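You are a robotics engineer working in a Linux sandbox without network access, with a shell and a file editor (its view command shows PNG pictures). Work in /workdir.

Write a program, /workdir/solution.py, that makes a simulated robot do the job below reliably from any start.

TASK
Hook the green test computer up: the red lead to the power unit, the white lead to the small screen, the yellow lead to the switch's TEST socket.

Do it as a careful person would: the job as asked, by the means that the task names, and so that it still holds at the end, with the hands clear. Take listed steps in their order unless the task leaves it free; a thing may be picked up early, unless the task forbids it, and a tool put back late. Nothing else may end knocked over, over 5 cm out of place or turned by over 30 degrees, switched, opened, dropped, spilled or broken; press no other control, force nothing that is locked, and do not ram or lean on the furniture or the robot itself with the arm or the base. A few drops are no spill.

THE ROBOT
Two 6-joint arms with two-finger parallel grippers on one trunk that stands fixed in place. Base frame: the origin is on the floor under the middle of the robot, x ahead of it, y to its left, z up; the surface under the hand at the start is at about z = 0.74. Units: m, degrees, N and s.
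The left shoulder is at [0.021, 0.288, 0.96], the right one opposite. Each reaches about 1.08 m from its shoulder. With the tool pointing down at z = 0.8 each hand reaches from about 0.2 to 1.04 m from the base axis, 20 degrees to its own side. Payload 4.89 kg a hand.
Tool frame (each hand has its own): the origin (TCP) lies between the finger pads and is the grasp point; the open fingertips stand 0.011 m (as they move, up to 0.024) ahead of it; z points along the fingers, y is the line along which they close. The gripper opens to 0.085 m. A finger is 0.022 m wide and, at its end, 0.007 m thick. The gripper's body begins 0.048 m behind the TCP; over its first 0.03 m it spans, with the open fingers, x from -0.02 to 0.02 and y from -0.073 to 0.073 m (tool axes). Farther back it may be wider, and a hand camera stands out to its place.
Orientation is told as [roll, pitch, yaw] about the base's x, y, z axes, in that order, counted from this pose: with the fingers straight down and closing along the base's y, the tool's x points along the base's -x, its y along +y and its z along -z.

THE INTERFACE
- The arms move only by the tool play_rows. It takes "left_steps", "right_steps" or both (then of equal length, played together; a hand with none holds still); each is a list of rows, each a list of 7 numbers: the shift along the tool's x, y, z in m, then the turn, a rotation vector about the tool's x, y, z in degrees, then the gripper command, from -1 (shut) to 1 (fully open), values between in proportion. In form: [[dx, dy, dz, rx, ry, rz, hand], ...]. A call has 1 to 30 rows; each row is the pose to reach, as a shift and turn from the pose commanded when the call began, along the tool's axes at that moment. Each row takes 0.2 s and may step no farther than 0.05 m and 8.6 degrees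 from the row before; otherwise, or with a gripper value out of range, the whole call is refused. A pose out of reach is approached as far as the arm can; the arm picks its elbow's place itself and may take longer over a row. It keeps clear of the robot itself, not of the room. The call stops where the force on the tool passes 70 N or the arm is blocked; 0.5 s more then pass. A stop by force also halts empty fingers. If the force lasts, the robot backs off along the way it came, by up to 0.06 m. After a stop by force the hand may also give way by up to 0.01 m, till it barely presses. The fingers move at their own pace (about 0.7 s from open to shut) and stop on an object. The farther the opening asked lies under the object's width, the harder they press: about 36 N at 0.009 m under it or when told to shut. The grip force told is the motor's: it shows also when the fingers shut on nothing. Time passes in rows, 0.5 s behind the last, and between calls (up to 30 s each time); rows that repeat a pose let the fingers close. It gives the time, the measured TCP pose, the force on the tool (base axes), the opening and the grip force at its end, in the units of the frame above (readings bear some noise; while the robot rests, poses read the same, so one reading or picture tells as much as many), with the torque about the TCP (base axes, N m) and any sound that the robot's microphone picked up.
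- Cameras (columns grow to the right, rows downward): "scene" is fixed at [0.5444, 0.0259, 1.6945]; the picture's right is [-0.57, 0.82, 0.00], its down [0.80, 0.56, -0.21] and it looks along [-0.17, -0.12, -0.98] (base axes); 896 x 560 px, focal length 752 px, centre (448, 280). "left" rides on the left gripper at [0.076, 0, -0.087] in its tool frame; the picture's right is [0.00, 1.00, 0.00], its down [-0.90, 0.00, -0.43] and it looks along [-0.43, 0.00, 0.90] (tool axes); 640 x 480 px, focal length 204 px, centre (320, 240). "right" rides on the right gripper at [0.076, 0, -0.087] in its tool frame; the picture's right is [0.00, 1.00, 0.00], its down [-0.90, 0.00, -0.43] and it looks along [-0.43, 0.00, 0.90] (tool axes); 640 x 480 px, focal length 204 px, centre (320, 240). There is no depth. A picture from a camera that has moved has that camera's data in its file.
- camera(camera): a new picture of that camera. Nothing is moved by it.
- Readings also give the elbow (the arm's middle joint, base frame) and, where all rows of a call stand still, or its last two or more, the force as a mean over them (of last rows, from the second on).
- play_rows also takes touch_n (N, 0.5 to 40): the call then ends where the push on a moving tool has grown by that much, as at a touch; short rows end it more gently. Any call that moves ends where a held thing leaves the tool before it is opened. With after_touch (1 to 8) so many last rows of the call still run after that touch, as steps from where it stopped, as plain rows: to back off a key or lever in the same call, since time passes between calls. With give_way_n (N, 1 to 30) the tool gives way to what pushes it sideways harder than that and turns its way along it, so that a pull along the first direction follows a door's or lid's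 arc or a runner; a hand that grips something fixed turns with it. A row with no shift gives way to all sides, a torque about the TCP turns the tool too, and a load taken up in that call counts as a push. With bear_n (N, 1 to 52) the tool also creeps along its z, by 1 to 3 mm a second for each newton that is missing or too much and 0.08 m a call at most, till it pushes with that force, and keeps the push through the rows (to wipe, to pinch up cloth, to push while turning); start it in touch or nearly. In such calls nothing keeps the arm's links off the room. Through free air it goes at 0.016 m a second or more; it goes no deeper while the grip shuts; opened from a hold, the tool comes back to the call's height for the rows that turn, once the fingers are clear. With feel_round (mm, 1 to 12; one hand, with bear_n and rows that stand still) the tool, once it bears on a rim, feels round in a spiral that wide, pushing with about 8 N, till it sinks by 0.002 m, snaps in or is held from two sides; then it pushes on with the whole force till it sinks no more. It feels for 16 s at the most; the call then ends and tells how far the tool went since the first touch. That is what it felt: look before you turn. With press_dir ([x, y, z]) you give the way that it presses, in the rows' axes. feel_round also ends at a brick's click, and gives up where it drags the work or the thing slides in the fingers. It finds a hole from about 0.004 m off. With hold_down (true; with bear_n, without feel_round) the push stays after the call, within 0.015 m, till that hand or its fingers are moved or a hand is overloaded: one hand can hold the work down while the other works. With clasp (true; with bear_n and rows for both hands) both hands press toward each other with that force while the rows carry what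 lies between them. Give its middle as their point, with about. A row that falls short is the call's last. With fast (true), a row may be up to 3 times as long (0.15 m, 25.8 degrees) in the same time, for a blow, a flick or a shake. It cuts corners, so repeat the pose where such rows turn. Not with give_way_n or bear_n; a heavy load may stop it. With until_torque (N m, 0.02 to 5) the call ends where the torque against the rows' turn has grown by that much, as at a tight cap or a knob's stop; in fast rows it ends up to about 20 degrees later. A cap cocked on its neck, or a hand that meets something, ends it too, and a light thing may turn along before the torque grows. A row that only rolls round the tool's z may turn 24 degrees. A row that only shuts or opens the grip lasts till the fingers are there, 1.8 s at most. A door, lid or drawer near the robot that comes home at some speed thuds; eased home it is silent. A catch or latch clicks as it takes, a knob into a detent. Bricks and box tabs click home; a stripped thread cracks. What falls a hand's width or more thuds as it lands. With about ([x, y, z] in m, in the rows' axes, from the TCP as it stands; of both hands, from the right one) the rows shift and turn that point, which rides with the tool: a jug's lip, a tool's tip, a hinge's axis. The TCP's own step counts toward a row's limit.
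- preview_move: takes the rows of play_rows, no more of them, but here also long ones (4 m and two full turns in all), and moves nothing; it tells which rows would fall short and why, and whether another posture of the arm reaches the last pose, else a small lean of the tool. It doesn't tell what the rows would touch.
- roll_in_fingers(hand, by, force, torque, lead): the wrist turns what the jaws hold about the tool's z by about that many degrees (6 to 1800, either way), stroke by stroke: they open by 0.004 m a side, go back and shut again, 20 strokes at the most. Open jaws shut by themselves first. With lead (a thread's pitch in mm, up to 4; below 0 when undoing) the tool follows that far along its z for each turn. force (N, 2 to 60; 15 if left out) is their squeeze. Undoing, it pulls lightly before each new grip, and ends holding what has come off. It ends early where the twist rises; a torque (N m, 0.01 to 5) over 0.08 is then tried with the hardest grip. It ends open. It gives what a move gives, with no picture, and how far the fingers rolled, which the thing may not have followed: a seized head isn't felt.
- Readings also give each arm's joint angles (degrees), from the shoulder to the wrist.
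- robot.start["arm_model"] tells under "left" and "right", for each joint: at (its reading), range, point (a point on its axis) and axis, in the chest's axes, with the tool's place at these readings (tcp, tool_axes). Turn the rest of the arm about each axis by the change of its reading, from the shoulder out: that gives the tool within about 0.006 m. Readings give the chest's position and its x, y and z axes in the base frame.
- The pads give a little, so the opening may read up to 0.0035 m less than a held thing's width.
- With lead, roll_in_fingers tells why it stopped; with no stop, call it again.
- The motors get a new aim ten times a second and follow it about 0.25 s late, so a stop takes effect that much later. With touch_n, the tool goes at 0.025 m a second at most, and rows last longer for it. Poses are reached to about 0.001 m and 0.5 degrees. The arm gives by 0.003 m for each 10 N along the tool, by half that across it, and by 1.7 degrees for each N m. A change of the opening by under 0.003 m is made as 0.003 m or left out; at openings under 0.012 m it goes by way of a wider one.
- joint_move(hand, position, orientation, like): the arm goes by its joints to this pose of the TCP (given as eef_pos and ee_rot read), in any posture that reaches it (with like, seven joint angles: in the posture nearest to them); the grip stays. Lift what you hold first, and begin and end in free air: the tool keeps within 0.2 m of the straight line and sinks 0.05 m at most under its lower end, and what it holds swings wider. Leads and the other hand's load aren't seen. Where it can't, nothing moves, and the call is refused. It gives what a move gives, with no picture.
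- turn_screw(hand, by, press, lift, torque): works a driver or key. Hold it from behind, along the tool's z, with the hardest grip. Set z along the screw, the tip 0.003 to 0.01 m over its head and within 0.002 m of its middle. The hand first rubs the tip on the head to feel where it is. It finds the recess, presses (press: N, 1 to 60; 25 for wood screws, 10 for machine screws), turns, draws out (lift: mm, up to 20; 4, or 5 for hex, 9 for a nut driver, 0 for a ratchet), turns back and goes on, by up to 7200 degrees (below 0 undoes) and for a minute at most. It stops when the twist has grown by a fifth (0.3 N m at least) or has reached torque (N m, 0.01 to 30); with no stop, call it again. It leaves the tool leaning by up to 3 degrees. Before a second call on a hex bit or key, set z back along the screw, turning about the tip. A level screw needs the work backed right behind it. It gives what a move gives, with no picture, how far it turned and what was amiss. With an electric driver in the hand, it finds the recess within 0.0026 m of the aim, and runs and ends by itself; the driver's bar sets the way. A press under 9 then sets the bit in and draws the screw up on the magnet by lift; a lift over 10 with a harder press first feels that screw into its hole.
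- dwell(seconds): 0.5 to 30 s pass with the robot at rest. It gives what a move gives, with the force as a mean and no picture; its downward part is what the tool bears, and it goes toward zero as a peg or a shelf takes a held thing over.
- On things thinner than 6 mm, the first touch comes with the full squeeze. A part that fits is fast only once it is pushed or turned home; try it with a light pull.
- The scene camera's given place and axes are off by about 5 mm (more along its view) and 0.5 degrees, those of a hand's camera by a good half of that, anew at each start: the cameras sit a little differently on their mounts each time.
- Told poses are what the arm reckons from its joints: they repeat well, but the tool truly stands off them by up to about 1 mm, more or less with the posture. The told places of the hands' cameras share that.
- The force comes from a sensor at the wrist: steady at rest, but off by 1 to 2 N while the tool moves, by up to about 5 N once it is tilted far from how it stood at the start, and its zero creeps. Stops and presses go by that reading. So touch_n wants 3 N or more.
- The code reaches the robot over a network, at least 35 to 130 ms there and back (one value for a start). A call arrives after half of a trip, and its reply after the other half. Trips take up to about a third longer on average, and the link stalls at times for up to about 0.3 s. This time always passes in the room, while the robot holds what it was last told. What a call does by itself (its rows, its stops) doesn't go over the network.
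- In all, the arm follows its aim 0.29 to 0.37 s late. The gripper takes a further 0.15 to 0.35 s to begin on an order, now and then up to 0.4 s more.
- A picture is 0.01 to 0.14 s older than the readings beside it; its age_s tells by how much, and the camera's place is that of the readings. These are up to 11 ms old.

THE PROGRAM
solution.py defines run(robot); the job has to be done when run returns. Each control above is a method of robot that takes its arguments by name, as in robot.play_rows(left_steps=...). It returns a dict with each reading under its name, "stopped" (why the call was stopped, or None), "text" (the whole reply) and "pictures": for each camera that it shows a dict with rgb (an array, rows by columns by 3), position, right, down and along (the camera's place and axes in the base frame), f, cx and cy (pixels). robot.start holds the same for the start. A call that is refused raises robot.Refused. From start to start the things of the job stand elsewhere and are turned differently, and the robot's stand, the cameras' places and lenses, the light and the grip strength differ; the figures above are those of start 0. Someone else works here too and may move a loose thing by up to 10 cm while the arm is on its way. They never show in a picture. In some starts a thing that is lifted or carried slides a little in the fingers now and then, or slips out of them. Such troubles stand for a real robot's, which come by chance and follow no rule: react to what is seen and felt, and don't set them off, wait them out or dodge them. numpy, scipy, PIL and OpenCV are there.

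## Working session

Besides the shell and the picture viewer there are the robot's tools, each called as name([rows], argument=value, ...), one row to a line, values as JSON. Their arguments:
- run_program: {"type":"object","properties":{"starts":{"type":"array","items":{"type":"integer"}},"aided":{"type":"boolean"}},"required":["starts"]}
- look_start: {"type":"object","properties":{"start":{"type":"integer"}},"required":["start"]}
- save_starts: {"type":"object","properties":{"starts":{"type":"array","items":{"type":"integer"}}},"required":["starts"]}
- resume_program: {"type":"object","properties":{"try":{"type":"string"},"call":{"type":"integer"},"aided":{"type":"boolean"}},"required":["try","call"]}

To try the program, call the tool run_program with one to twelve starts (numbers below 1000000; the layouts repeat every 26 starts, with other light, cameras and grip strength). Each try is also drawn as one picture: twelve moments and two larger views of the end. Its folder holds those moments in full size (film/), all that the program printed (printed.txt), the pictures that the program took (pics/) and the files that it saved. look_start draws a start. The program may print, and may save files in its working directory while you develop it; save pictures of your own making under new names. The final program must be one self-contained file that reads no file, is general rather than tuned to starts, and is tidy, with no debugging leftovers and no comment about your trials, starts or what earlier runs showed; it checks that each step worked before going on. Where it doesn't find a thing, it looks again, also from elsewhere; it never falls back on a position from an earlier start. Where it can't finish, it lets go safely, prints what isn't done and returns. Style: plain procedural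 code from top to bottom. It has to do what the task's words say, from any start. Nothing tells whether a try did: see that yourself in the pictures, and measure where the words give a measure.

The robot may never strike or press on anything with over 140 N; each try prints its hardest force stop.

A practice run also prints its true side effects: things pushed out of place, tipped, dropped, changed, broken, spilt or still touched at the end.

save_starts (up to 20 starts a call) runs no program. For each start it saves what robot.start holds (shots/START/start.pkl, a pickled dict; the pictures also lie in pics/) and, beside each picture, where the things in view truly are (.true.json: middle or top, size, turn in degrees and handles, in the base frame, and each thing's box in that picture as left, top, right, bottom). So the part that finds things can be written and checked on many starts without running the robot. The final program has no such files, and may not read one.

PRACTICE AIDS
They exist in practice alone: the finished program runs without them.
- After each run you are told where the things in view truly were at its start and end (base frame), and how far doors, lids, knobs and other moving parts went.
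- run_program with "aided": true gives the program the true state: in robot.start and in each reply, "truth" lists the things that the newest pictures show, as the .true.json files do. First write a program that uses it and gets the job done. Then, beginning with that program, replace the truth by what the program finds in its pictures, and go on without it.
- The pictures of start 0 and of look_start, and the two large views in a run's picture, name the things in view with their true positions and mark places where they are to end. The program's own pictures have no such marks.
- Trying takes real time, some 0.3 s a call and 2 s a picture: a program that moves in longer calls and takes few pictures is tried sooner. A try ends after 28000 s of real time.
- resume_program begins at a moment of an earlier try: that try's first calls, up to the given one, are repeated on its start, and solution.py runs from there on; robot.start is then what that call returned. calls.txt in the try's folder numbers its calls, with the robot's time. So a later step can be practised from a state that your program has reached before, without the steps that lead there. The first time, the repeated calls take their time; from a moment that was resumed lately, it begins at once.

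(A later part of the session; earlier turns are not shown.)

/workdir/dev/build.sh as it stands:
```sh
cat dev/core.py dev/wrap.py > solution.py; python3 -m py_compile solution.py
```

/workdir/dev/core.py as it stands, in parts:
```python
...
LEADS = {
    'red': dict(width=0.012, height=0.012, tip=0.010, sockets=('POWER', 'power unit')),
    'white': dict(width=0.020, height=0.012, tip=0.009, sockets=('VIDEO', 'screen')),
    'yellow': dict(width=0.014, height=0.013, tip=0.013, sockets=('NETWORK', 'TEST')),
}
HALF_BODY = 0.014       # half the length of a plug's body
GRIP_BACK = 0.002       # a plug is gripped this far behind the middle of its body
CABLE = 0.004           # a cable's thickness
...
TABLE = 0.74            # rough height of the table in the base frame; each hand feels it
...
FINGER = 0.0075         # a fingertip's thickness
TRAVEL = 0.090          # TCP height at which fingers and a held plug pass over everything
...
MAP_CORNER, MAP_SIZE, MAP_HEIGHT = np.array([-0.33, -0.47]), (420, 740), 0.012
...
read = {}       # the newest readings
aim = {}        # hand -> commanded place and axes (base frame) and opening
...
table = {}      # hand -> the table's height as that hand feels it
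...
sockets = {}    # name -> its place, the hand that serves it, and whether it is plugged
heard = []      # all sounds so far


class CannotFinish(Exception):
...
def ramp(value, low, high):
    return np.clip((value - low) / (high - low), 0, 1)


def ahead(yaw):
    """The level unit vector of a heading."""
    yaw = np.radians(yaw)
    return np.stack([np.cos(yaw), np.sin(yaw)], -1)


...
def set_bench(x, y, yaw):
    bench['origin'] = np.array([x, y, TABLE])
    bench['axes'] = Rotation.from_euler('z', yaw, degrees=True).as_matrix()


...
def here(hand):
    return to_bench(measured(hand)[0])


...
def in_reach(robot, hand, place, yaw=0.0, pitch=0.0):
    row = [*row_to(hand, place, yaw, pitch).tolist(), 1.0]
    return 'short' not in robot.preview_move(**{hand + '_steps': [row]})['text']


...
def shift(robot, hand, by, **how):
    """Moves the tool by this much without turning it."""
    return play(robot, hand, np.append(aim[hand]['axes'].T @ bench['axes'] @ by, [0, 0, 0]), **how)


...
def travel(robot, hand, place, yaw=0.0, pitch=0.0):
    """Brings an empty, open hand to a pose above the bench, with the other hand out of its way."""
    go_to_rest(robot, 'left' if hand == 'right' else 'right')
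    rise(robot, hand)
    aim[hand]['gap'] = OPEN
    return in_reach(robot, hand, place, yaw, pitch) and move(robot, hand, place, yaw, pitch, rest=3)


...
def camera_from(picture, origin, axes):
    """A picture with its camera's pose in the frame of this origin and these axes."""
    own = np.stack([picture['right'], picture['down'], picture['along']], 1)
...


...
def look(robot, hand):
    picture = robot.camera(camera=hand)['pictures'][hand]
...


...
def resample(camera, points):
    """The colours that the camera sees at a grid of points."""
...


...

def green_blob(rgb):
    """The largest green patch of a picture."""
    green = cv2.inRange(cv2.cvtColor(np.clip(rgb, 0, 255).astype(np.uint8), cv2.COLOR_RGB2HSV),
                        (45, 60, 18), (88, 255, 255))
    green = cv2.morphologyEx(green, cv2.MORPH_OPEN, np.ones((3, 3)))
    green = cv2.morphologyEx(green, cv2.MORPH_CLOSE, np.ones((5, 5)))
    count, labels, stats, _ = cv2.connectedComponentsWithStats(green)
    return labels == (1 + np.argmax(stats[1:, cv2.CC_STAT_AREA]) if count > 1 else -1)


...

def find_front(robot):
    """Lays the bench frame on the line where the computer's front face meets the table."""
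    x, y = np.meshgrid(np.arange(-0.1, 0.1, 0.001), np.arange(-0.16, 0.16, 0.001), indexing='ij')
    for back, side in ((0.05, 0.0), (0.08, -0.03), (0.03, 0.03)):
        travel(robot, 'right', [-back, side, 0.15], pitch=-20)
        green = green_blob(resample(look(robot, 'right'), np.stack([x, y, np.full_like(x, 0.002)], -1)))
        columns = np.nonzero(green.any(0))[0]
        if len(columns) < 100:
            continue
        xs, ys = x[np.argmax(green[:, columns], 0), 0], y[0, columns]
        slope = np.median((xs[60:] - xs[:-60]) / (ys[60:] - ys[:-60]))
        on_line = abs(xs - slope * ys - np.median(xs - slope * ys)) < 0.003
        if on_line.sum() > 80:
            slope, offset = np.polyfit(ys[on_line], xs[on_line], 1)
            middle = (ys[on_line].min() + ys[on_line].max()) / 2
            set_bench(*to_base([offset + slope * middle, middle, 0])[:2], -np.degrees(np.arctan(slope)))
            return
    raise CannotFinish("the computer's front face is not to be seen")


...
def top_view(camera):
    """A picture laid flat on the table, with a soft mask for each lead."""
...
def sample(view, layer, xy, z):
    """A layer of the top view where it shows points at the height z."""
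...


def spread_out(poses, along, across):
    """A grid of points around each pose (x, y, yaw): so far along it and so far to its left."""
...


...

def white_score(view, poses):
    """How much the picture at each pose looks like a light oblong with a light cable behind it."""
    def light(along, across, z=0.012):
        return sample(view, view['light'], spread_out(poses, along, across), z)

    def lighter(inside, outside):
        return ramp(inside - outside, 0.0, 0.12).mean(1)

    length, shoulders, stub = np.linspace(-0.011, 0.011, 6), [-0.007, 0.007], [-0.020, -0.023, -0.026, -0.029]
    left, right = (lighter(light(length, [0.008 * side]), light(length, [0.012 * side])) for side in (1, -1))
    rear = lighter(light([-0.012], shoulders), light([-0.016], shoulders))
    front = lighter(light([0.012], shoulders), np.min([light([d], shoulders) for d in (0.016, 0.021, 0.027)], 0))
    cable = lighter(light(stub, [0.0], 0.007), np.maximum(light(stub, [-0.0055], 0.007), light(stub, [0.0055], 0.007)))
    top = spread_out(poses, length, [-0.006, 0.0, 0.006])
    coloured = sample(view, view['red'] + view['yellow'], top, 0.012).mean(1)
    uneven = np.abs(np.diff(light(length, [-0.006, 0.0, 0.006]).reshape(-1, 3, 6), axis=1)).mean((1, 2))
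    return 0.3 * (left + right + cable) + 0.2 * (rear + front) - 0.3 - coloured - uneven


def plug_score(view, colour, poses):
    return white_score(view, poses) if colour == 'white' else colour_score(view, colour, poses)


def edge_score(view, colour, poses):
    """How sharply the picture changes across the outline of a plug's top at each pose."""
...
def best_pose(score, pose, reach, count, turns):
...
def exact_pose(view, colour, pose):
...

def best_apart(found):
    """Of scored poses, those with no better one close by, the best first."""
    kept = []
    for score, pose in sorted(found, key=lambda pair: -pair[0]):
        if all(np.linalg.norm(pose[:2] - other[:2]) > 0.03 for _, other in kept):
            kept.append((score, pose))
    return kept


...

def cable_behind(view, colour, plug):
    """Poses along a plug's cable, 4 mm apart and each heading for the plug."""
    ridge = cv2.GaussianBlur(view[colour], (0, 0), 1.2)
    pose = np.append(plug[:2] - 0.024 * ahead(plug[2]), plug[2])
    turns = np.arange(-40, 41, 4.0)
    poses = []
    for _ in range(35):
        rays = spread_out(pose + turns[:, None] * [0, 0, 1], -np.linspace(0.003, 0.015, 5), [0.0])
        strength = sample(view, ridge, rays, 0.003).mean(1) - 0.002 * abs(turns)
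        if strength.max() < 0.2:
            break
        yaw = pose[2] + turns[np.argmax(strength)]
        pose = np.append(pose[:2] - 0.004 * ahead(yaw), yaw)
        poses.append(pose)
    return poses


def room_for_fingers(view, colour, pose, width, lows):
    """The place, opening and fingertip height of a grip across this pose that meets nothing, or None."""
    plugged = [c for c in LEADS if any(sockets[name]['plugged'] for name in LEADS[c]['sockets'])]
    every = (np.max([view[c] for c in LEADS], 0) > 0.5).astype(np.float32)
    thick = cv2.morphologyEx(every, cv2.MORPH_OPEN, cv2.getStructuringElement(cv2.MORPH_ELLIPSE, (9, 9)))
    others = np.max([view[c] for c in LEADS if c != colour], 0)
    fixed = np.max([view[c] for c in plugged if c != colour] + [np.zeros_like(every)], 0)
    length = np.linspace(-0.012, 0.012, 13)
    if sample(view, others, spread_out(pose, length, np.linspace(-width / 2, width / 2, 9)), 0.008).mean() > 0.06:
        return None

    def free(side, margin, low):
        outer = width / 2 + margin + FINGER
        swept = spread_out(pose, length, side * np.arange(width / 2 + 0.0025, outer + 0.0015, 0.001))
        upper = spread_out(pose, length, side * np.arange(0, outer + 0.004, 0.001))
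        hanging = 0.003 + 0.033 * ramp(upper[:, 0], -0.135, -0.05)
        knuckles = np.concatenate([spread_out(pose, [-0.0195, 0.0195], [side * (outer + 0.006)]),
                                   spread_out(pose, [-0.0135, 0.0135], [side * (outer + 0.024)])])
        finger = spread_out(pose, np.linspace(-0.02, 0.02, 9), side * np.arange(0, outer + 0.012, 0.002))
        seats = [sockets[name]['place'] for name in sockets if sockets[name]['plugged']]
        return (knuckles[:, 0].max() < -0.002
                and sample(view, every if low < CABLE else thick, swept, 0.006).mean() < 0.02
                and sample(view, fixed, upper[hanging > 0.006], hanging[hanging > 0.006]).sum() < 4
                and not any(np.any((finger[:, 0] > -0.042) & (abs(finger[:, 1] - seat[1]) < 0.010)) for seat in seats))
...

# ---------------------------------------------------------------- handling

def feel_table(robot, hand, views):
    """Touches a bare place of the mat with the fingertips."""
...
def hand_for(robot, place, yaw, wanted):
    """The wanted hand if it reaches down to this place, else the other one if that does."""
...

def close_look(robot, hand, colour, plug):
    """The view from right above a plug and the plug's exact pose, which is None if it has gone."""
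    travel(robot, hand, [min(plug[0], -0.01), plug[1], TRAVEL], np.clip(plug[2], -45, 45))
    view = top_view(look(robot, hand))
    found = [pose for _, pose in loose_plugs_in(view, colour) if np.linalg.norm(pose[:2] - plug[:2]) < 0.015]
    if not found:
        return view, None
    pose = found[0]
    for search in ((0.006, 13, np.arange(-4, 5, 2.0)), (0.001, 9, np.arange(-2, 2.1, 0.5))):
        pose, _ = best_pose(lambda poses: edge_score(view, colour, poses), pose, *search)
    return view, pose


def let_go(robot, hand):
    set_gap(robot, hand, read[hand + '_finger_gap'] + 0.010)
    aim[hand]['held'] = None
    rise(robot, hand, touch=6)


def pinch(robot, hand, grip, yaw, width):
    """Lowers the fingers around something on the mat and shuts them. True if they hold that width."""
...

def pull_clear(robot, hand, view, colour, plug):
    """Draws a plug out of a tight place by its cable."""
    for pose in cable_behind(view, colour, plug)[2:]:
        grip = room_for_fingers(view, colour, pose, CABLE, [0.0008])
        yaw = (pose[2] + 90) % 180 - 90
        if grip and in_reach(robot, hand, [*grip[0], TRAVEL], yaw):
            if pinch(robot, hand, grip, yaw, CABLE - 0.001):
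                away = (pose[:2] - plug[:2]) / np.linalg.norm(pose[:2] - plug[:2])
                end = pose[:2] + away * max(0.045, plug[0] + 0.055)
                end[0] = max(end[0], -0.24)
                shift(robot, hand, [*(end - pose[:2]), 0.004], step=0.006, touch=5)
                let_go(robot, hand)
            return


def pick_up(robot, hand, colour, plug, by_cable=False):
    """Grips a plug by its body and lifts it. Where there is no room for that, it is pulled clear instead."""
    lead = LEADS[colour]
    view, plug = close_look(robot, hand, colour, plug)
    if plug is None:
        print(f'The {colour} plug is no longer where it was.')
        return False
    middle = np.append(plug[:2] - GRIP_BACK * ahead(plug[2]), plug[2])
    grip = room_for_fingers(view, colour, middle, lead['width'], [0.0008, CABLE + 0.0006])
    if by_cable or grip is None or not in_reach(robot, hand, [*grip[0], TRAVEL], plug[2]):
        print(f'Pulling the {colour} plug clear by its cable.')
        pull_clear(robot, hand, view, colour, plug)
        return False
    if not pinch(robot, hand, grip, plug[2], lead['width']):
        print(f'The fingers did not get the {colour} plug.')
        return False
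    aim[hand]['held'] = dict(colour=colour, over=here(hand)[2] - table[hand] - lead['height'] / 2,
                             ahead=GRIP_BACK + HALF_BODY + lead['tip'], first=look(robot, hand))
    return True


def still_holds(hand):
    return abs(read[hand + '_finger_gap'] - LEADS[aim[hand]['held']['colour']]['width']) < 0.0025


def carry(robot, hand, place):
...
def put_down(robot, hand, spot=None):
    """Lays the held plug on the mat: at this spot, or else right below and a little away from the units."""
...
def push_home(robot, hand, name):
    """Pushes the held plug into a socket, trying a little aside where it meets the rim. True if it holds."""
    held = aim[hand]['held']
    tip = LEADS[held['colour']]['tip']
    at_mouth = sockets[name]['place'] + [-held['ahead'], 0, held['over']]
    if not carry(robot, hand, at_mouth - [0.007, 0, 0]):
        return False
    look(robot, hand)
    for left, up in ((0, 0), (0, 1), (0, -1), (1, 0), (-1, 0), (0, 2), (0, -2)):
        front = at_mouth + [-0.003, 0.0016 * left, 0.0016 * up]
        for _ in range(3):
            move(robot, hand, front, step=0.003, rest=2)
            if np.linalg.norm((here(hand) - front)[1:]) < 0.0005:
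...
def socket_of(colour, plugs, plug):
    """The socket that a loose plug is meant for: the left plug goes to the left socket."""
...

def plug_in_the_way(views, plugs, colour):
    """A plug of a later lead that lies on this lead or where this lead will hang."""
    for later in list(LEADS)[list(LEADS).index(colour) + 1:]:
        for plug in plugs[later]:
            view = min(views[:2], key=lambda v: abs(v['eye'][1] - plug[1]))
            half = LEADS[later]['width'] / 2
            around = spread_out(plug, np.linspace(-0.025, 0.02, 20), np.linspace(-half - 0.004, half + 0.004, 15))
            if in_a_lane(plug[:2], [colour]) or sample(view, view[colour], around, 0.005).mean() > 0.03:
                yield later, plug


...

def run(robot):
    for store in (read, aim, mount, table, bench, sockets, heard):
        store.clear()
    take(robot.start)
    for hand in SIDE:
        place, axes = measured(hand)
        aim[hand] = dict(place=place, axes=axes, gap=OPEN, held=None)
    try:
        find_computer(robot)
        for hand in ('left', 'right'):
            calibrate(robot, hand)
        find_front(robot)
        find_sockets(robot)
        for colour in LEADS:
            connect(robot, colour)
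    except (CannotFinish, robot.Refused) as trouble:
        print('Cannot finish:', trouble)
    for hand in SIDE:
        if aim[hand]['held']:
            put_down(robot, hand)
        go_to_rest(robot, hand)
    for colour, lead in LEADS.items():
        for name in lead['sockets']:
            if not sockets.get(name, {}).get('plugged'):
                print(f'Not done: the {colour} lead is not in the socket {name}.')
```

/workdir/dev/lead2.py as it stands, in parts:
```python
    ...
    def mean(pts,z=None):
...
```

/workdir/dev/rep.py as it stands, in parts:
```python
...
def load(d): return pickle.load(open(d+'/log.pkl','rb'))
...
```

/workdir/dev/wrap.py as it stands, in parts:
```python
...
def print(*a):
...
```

View /workdir/tmp/a.png

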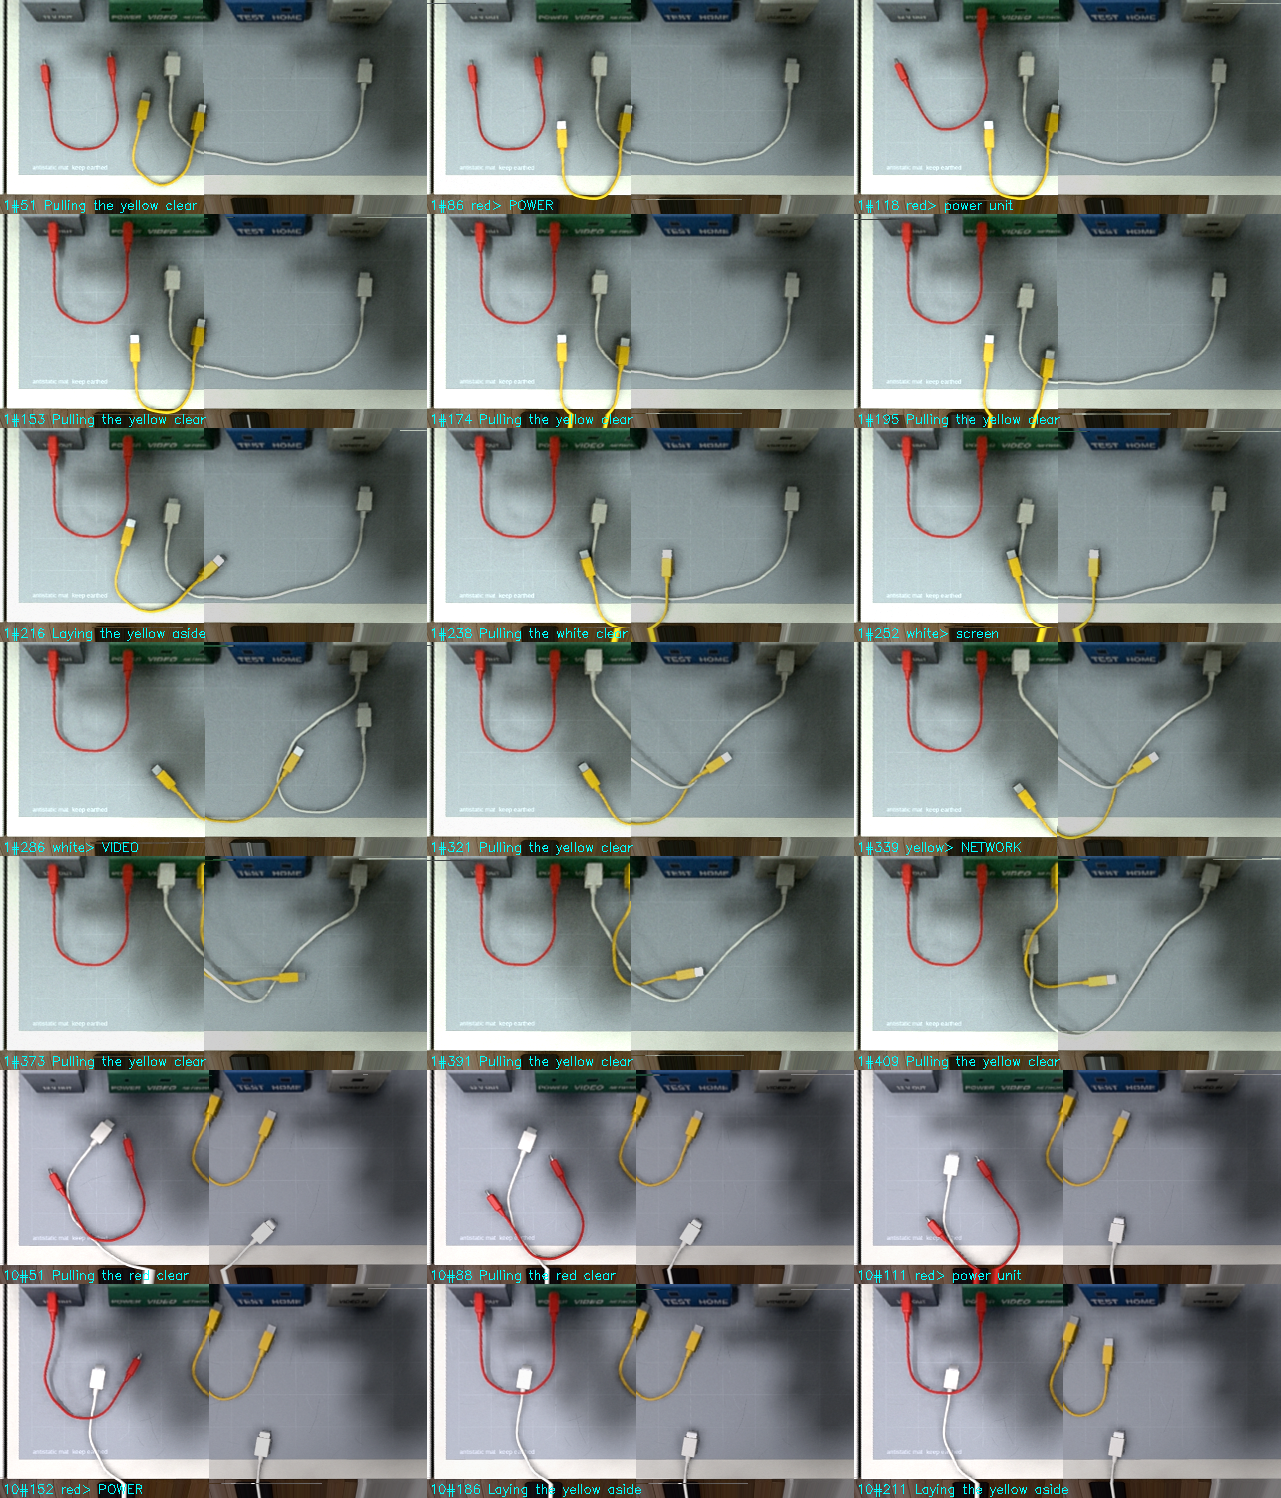

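```bash
cd /workdir && cp dev/core.py dev/core_v1.py && python3 - <<'E'
s=open('dev/core.py').read()
def between(a,b,new):
    global s
    i=s.index(a); j=s.index(b,i) if b else len(s); s=s[:i]+new+s[j:]
s=s.replace('''heard = []      # all sounds so far
''','''heard = []      # all sounds so far
misses = []     # what went wrong where, since a lead was last moved
''')
s=s.replace("HALF_BODY = 0.014 ","SURE = {'red': 0.68, 'white': 0.8, 'yellow': 0.68}      # the least score of a real plug\nHALF_BODY = 0.014 ")
between("def green_blob(rgb):","def find_front(",'''def green_patches(rgb):
    """The green patches of a picture as masks, the largest first."""
    green = cv2.inRange(cv2.cvtColor(np.clip(rgb, 0, 255).astype(np.uint8), cv2.COLOR_RGB2HSV),
                        (45, 60, 18), (88, 255, 255))
    green = cv2.morphologyEx(green, cv2.MORPH_OPEN, np.ones((3, 3)))
    green = cv2.morphologyEx(green, cv2.MORPH_CLOSE, np.ones((5, 5)))
    _, labels, stats, _ = cv2.connectedComponentsWithStats(green)
    areas = stats[1:, cv2.CC_STAT_AREA]
    return [labels == 1 + index for index in np.argsort(-areas) if areas[index] > 100]


def computer_in(pictures):
    """The rough middle (base frame) of the largest green thing that stands within reach, or None."""
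    best, best_area = None, 0.003
    for picture in pictures:
        camera = camera_from(picture, np.zeros(3), np.eye(3))
        for patch in green_patches(camera['rgb']):
            rows, columns = np.nonzero(patch)
            ray = camera['axes'] @ [*(([columns.mean(), rows.mean()] - camera['centre']) / camera['f']), 1]
            depth = (TABLE + 0.032 - camera['eye'][2]) / ray[2]
            middle, area = camera['eye'] + depth * ray, len(rows) * (depth / camera['f']) ** 2
            if depth > 0 and best_area < area < 0.05 and 0.4 < middle[0] < 1.1 and abs(middle[1]) < 0.45:
                best, best_area = middle, area
    return best


def find_computer(robot):
    """Sets the bench frame roughly, once a look from above agrees with an earlier picture."""
    set_bench(0, 0, 0)
    guess = computer_in(robot.start['pictures'].values())
    for x, y in ((0.6, -0.1), (0.8, -0.1), (0.7, -0.3), (0.6, 0.1), (0.5, -0.2)):
        if guess is not None:
            x, y = guess[0] - 0.1, guess[1]
        travel(robot, 'right', [x, y, 0.28])
        middle = computer_in([robot.camera(camera='right')['pictures']['right']])
        if guess is not None and middle is not None and np.linalg.norm(middle - guess) < 0.08:
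            set_bench(middle[0] - 0.048, middle[1], 0)
            return
        guess = middle
    raise CannotFinish('the green computer is not to be seen')


''')
s=s.replace('''        green = green_blob(resample(look(robot, 'right'), np.stack([x, y, np.full_like(x, 0.002)], -1)))
        columns''','''        flat = resample(look(robot, 'right'), np.stack([x, y, np.full_like(x, 0.002)], -1))
        green = next(iter(green_patches(flat)), np.zeros_like(x))
        columns''')
between("def white_score(","def plug_score(",'''def white_score(view, poses):
    """How much the picture at each pose looks like a light oblong with a light cable behind it."""
    coloured = view['red'] + view['yellow']

    def light(along, across, z=0.012):
        return sample(view, view['light'], spread_out(poses, along, across), z)

    def colour(along, across):
        return sample(view, coloured, spread_out(poses, along, across), 0.012).mean(1)

    def lighter(inside, outside):
        return ramp(inside - outside, 0.0, 0.12).mean(1)

    length, shoulders, stub = np.linspace(-0.011, 0.011, 6), [-0.007, 0.007], [-0.020, -0.023, -0.026, -0.029]
    left, right = (lighter(light(length, [0.008 * side]), light(length, [0.012 * side])) for side in (1, -1))
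    rear = lighter(light([-0.012], shoulders), light([-0.016], shoulders))
    front = lighter(light([0.012], shoulders), np.min([light([d], shoulders) for d in (0.016, 0.021, 0.027)], 0))
    cable = lighter(light(stub, [0.0], 0.007), np.maximum(light(stub, [-0.0055], 0.007), light(stub, [0.0055], 0.007)))
    uneven = np.abs(np.diff(light(length, [-0.006, 0.0, 0.006]).reshape(-1, 3, 6), axis=1)).mean((1, 2))
    return (0.3 * (left + right + cable) + 0.2 * (rear + front) - 0.3 - uneven - colour(length, [-0.006, 0.0, 0.006])
            - 0.2 * (colour(length, [-0.013, 0.013]) + colour(stub, [-0.006, 0.006])))


''')
between("def best_apart(found):","# ---------------------------------------------------------------- handling",'''def cable_behind(view, colour, plug):
    """Poses along a plug's cable, 4 mm apart and each heading for the plug."""
    ridge = cv2.GaussianBlur(view[colour], (0, 0), 1.2)
    pose = np.append(plug[:2] - 0.024 * ahead(plug[2]), plug[2])
    turns = np.arange(-40, 41, 4.0)
    poses = []
    for _ in range(35):
        rays = spread_out(pose + turns[:, None] * [0, 0, 1], -np.linspace(0.003, 0.015, 5), [0.0])
        strength = sample(view, ridge, rays, 0.003).mean(1) - 0.002 * abs(turns)
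        if strength.max() < 0.2:
            break
        yaw = pose[2] + turns[np.argmax(strength)]
        pose = np.append(pose[:2] - 0.004 * ahead(yaw), yaw)
        poses.append(pose)
    return poses


def best_apart(found):
    """Of scored poses, those with no better one close by, the best first."""
    kept = []
    for score, pose in sorted(found, key=lambda pair: -pair[0]):
        if all(np.linalg.norm(pose[:2] - other[:2]) > 0.03 for _, other in kept):
            kept.append((score, pose))
    return kept


def loose_plugs_in(view, colour, expected=None):
    """The plugs of a colour that lie well in view, as scores and poses (middle of the body, yaw)."""
    x, y = MAP_CORNER[:, None, None] + np.indices(MAP_SIZE) / 1000
    eye = view['eye']
    mask = view[colour] * (np.hypot(x - eye[0], y - eye[1]) < 0.9 * eye[2])
    for name in LEADS[colour]['sockets']:
        if sockets[name]['plugged']:
            seat = sockets[name]['place'] - [0.02, 0, 0]
            flat = eye[:2] + (seat[:2] - eye[:2]) * (eye[2] - MAP_HEIGHT) / (eye[2] - seat[2])
            mask[np.hypot(x - flat[0], y - flat[1]) < 0.028] = 0

    seeds = [] if expected is None else [expected[:2]]
    thick = cv2.GaussianBlur(mask, (0, 0), LEADS[colour]['width'] * 330)
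    while len(seeds) < 12 and thick.max() > (0.2 if colour == 'white' else 0.5):
        seeds.append(np.array([x.flat[np.argmax(thick)], y.flat[np.argmax(thick)]]))
        thick[np.hypot(x - seeds[-1][0], y - seeds[-1][1]) < 0.018] = 0
    found = []
    for seed in seeds:
        pose = np.append(seed, 0)
        for search in ((0.0125, 11, np.arange(-180, 180, 10)), (0.002, 5, np.arange(-7.5, 8, 2.5))):
            pose, score = best_pose(lambda poses: plug_score(view, colour, poses), pose, *search)
        whole = sample(view, view['seen'], spread_out(pose, [-0.025, 0.016], [-0.01, 0.01]), MAP_HEIGHT).min() > 0.5
        if whole and score > SURE[colour] and pose[0] < -0.01:
            found.append((score, pose))

    # A cable that runs in between the units ends in a plug there.
    lines = np.stack(np.meshgrid([0.0], np.arange(-0.45, 0.25, 0.001), np.arange(-30, 31, 10.0)), -1).reshape(-1, 3)
    along = sample(view, mask, spread_out(lines, np.linspace(-0.006, -0.036, 11), [0.0]), 0.004)
    beside = sample(view, mask, spread_out(lines, [-0.030, -0.036], [-0.007, 0.007]), 0.004)
    strength = along.mean(1) - beside.mean(1)
    for score, pose in best_apart(zip(strength[strength > 0.8], lines[strength > 0.8])):
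        if len(cable_behind(view, colour, pose)) > 10:
            found.append((0.6 * score, pose))
    return best_apart(found)


def missed(kind, pose):
    return any(kind == other and np.linalg.norm(pose[:2] - place[:2]) < 0.012 for other, place in misses)


def overview(robot, colours):
    """Looks down on the mat until the loose plugs of these colours are found, each lead's from right to left."""
    views, found, plugs = [], {colour: [] for colour in colours}, {colour: [] for colour in colours}
    loose = {colour: sum(not sockets[name]['plugged'] for name in LEADS[colour]['sockets']) for colour in colours}
    for station in ((-0.07, 0.07, 0.20), (-0.07, -0.21, 0.20), (-0.02, -0.34, 0.22), (-0.05, -0.07, 0.16),
                    (-0.14, -0.15, 0.17), (-0.14, 0.10, 0.17), (-0.04, 0.10, 0.13), (-0.04, -0.25, 0.13),
                    (-0.14, -0.33, 0.17), (-0.07, 0.20, 0.20)):
        hand = next((hand for hand in ('right', 'left') if travel(robot, hand, station)), None)
        if hand is None:
            continue
        views.append(top_view(look(robot, hand)))
        for colour in colours:
            found[colour] += [pair for pair in loose_plugs_in(views[-1], colour) if not missed('nothing', pair[1])]
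            best = [pose for _, pose in best_apart(found[colour])[:loose[colour]]]
            plugs[colour] = sorted(best, key=lambda pose: pose[1])
        if len(views) > 1 and all(len(plugs[colour]) == loose[colour] for colour in colours):
            break
    return views, plugs


def room_for_fingers(view, colour, pose, width, lows):
    """The place, opening and fingertip height of a grip across this pose that meets nothing, or None."""
    seats = [socket['place'] for socket in sockets.values() if socket['plugged']]
    every = (np.max([view[c] for c in LEADS], 0) > 0.65).astype(np.float32)
    thick = cv2.morphologyEx(every, cv2.MORPH_OPEN, cv2.getStructuringElement(cv2.MORPH_ELLIPSE, (9, 9)))
    others = np.max([view[c] for c in LEADS if c != colour], 0)
    earlier = np.max([view[c] for c in leads_before(colour)] + [np.zeros_like(every)], 0) * bool(seats)
    length = np.linspace(-0.012, 0.012, 13)
    if sample(view, others, spread_out(pose, length - 0.002, np.linspace(-0.4, 0.4, 9) * width), 0.01).mean() > 0.1:
        return None

    def free(side, margin, low):
        outer = width / 2 + margin + FINGER
        swept = spread_out(pose, length, side * np.arange(width / 2 + 0.004, outer + 0.0015, 0.001))
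        upper = spread_out(pose, length, side * np.arange(0, outer + 0.004, 0.001))
        hanging = 0.003 + 0.033 * ramp(upper[:, 0], -0.135, -0.05)
        knuckles = np.concatenate([spread_out(pose, [-0.0195, 0.0195], [side * (outer + 0.006)]),
                                   spread_out(pose, [-0.0135, 0.0135], [side * (outer + 0.024)])])
        finger = spread_out(pose, np.linspace(-0.02, 0.02, 9), side * np.arange(0, outer + 0.012, 0.002))
        return (knuckles[:, 0].max() < -0.002
                and sample(view, every if low < CABLE else thick, swept, 0.006).mean() < 0.02
                and (sample(view, earlier, upper[hanging > 0.006], hanging[hanging > 0.006]) > 0.65).sum() < 6
                and not any(np.any((finger[:, 0] > -0.042) & (abs(finger[:, 1] - seat[1]) < 0.010)) for seat in seats))

    for low in lows:
        left, right = (next((margin for margin in (0.007, 0.005, 0.0035, 0.002) if free(side, margin, low)), None)
                       for side in (1, -1))
        if left and right:
            return pose[:2] + (left - right) / 2 * ahead(pose[2] + 90), width + left + right, low
    return None


def leads_before(colour):
    return list(LEADS)[:list(LEADS).index(colour)]


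def leeway(colour, xy):
    """How far a plug lying there keeps from the loops in which the earlier leads will hang."""
    x, y = xy[..., 0], xy[..., 1]
    own = sockets[LEADS[colour]['sockets'][0]]['place'][1]
    least = np.ones_like(x)
    for earlier in leads_before(colour):
        right, left = sorted(sockets[name]['place'][1] for name in LEADS[earlier]['sockets'])
        if right < own < left:
            room = np.minimum(np.minimum(y - right, left - y) - 0.035 + 0.5 * np.minimum(x + 0.05, 0), x + 0.115)
        else:
            room = np.maximum((right - y if own < right else y - left) - 0.033, -0.19 - x)
        least = np.minimum(least, room)
    return least


def free_spot(views, plugs, colour, plug, toward):
    """A clear place on the mat for a plug, near its socket and out of the earlier leads' way."""
    spots = np.stack(np.meshgrid(np.arange(-0.17, -0.049, 0.005), np.arange(-0.36, 0.19, 0.004), [0.0]), -1).reshape(-1, 3)
    cost = np.hypot(0.5 * (spots[:, 0] + 0.06), spots[:, 1] - toward) + 10 * np.maximum(0.012 - leeway(colour, spots), 0)
    half = LEADS[colour]['width'] / 2 + 0.014
    patches = spread_out(spots, np.arange(-0.03, 0.025, 0.003), np.arange(-half, half, 0.002))
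    nearest = np.argmin([abs(spots[:, 1] - view['eye'][1]) for view in views[:2]], 0)
    for index, view in enumerate(views[:2]):
        others = np.max([view[c] for c in LEADS if c != colour], 0) > 0.8
        cost += (nearest == index) * 2 * sample(view, others.astype(np.float32), patches, 0.005).mean(1)
    for other in (pose for poses in plugs.values() for pose in poses if pose is not plug):
        apart = other[:2] - spots[:, :2]
        cost += 0.3 * ((abs(apart[:, 1]) < 0.038) & (apart[:, 0] < 0.05) & (apart[:, 0] > -0.11))
    return spots[np.argmin(cost), :2]


''')
between("def close_look(","def let_go(",'''def close_look(robot, hand, colour, plug):
    """The view from right above a plug and the plug's exact pose, which is None if it isn't there."""
    travel(robot, hand, [min(plug[0], -0.01), plug[1], TRAVEL], np.clip(plug[2], -45, 45))
    view = top_view(look(robot, hand))
    for _, pose in loose_plugs_in(view, colour, plug):
        if np.linalg.norm(pose[:2] - plug[:2]) < 0.025:
            return view, exact_pose(view, colour, pose) if pose[0] < -0.01 else pose
    return view, None


''')
between("def pull_clear(","def still_holds(",'''def pull_clear(robot, hand, view, colour, plug):
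    """Draws a plug out of a tight place by its cable."""
    print(f'Pulling the {colour} plug clear by its cable.')
    for pose in cable_behind(view, colour, plug)[2:]:
        grip = None if missed('cable', pose) else room_for_fingers(view, colour, pose, CABLE, [0.0008])
        yaw = (pose[2] + 90) % 180 - 90
        if grip and in_reach(robot, hand, [*grip[0], TRAVEL], yaw):
            misses.append(('cable', pose))
            if pinch(robot, hand, grip, yaw, CABLE - 0.001):
                away = (pose[:2] - plug[:2]) / np.linalg.norm(pose[:2] - plug[:2])
                end = pose[:2] + away * max(0.04, plug[0] + 0.06)
                end[0] = max(end[0], -0.24)
                if shift(robot, hand, [*(end - pose[:2]), 0.004], step=0.006, touch=4):
                    misses.clear()
                let_go(robot, hand)
            return True
    return False


def pick_up(robot, hand, colour, expected):
    """Grips a plug by its body. Where there is no room for that, it is pulled clear instead."""
    lead = LEADS[colour]
    view, plug = close_look(robot, hand, colour, expected)
    if plug is None:
        print(f'The {colour} plug is not where it was seen.')
        misses.append(('nothing', expected))
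        return False
    middle = np.append(plug[:2] - GRIP_BACK * ahead(plug[2]), plug[2])
    grip = room_for_fingers(view, colour, middle, lead['width'], [0.0008, CABLE + 0.0006])
    if grip is None or missed('body', plug) or not in_reach(robot, hand, [*grip[0], TRAVEL], plug[2]):
        if pull_clear(robot, hand, view, colour, plug) or plug[0] > -0.03:
            return False
        grip = grip or (middle[:2], lead['width'] + 0.005, CABLE + 0.0006)
    if not pinch(robot, hand, grip, plug[2], lead['width']):
        print(f'The fingers did not get the {colour} plug.')
        misses.append(('body', plug))
        return False
    misses.clear()
    aim[hand]['held'] = dict(colour=colour, over=here(hand)[2] - table[hand] - lead['height'] / 2)
    look(robot, hand)
    return True


''')
s=s.replace("[-held['ahead'], 0, held['over']]","[-GRIP_BACK - HALF_BODY - tip, 0, held['over']]")
between("def plug_in_the_way(","def run(robot):",'''def first_to_move(colour, plugs):
    """The plug that moves away from its twin, so that its cable doesn't come to hang over that."""
    targets = [sockets[name]['place'][1] for name in LEADS[colour]['sockets']]
    return plugs[colour][0 if np.mean([pose[1] for pose in plugs[colour]]) > np.mean(targets) else -1]


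def plug_in_the_way(plugs):
    """A plug of a later lead that lies where an earlier one will hang, or its twin if that must make room."""
    for colour in reversed(list(plugs)[1:]):
        for plug in plugs[colour]:
            if leeway(colour, plug) < 0:
                twin = first_to_move(colour, plugs)
                lane = sockets[socket_of(colour, plugs, plug)]['place'][1]
                crowded = (twin[1] - lane) * np.sign(twin[1] - plug[1]) < 0.05
                return colour, twin if crowded else plug
    return None


def move_aside(robot, views, plugs, colour, plug):
    name = socket_of(colour, plugs, plug)
    spot = free_spot(views, plugs, colour, plug, sockets[name]['place'][1])
    hand = hand_for(robot, plug, np.clip(plug[2], -45, 45), sockets[name]['hand'])
    if hand and pick_up(robot, hand, colour, plug):
        print(f'Laying the {colour} plug aside.')
        put_down(robot, hand, spot)


def connect(robot, colour):
    names = LEADS[colour]['sockets']
    moves_aside = failures = 0
    while not all(sockets[name]['plugged'] for name in names):
        if failures > 9:
            raise CannotFinish(f'the {colour} lead would not go in')
        clearing = moves_aside < 7 and not any(sockets[name]['plugged'] for name in names)
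        views, plugs = overview(robot, [c for c in LEADS if c == colour or clearing and colour in leads_before(c)])
        failures += 1
        if not plugs[colour]:
            print(f'The {colour} plug is not to be seen.')
            misses.clear()
            failures += 3
            continue
        for hand in sorted({socket['hand'] for socket in sockets.values()} - set(table)):
            feel_table(robot, hand, views)

        in_the_way = plug_in_the_way(plugs)
        if in_the_way:
            moves_aside, failures = moves_aside + 1, 0
            move_aside(robot, views, plugs, *in_the_way)
            continue
        plug = first_to_move(colour, plugs)
        name = socket_of(colour, plugs, plug)
        hand = sockets[name]['hand']
        if hand_for(robot, plug, np.clip(plug[2], -45, 45), hand) != hand:
            move_aside(robot, views, plugs, colour, plug)
        elif pick_up(robot, hand, colour, plug):
            if push_home(robot, hand, name):
                let_go(robot, hand)
                sockets[name]['plugged'], failures = True, 0
                print(f'The {colour} plug is home: {name}.')
            else:
                print(f'The {colour} plug did not go home: {name}.')
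                put_down(robot, hand)


''')
s=s.replace("sockets, heard):","sockets, heard, misses):")
open('dev/core.py','w').write(s)
E
sed -i 's/if whole and score > SURE/if whole and score > SURE/' dev/core.py
cat > dev/t.py <<'E'
import sys; sys.path.insert(0,'dev')
from replay import *
for f in sorted(glob.glob('shots/*/start.pkl'),key=lambda f:int(f.split('/')[1])):
    s=int(f.split('/')[1]); S=pickle.load(open(f,'rb')); m=K.computer_in(S['pictures'].values()); xf,yv=BENCH[s%26]
    print(s,None if m is None else ((m[:2]-[xf+.048,yv])*1000).round().astype(int),end='; ')
E
python3 dev/t.py; time python3 dev/ev.py 3 9;
```

```text
0 [-6  4]; 1 [ 6 -5]; 2 [-4 -8]; 3 [-3  7]; 4 [0 7]; 5 [-16 -21]; 6 [-4 12]; 7 [ 1 19]; 8 [-2 11]; 9 [-3 -9]; 10 [ -4 -33]; 11 [-11  -5]; 12 [ 0 11]; 13 [-12  24]; 14 [ 2 11]; 15 [-10   1]; 16 [-13  -2]; 17 [ 5 -4]; 18 [-10  12]; 19 [1 3]; 20 [-9 47]; 21 [8 3]; 22 [-12   4]; 23 [ 4 39]; 24 [-9 11]; 25 [-13  15]; red hit 69 [0.85 0.86 0.9  0.94 0.97 0.98]
red miss 0 
red false 0 
   close err mean [-0.32 -0.96  2.5 ] sd [0.32 0.81 2.1 ] max [0.87 2.12 4.5 ] 13
white hit 148 [0.9  0.92 0.97 0.99 1.   1.  ]
white miss 1 [0.95 0.95 0.95 0.95 0.95 0.95]
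white false 8 [0.55 0.55 0.57 0.7  0.85 0.85]
   close err mean [0.51 0.59 0.64] sd [0.29 0.17 1.25] max [0.96 0.89 2.  ] 7
yellow hit 254 [0.7  0.77 0.88 0.96 0.99 1.  ]
yellow miss 0 
yellow false 0 
   close err mean [-0.08  0.    0.  ] sd [0.66 1.   1.1 ] max [1.94 1.68 2.5 ] 24
real	1m9.580s
user	2m14.871s
sys	0m0.746s
```

```bash
cd /workdir && sh dev/build.sh
```

```text
(no output)
```

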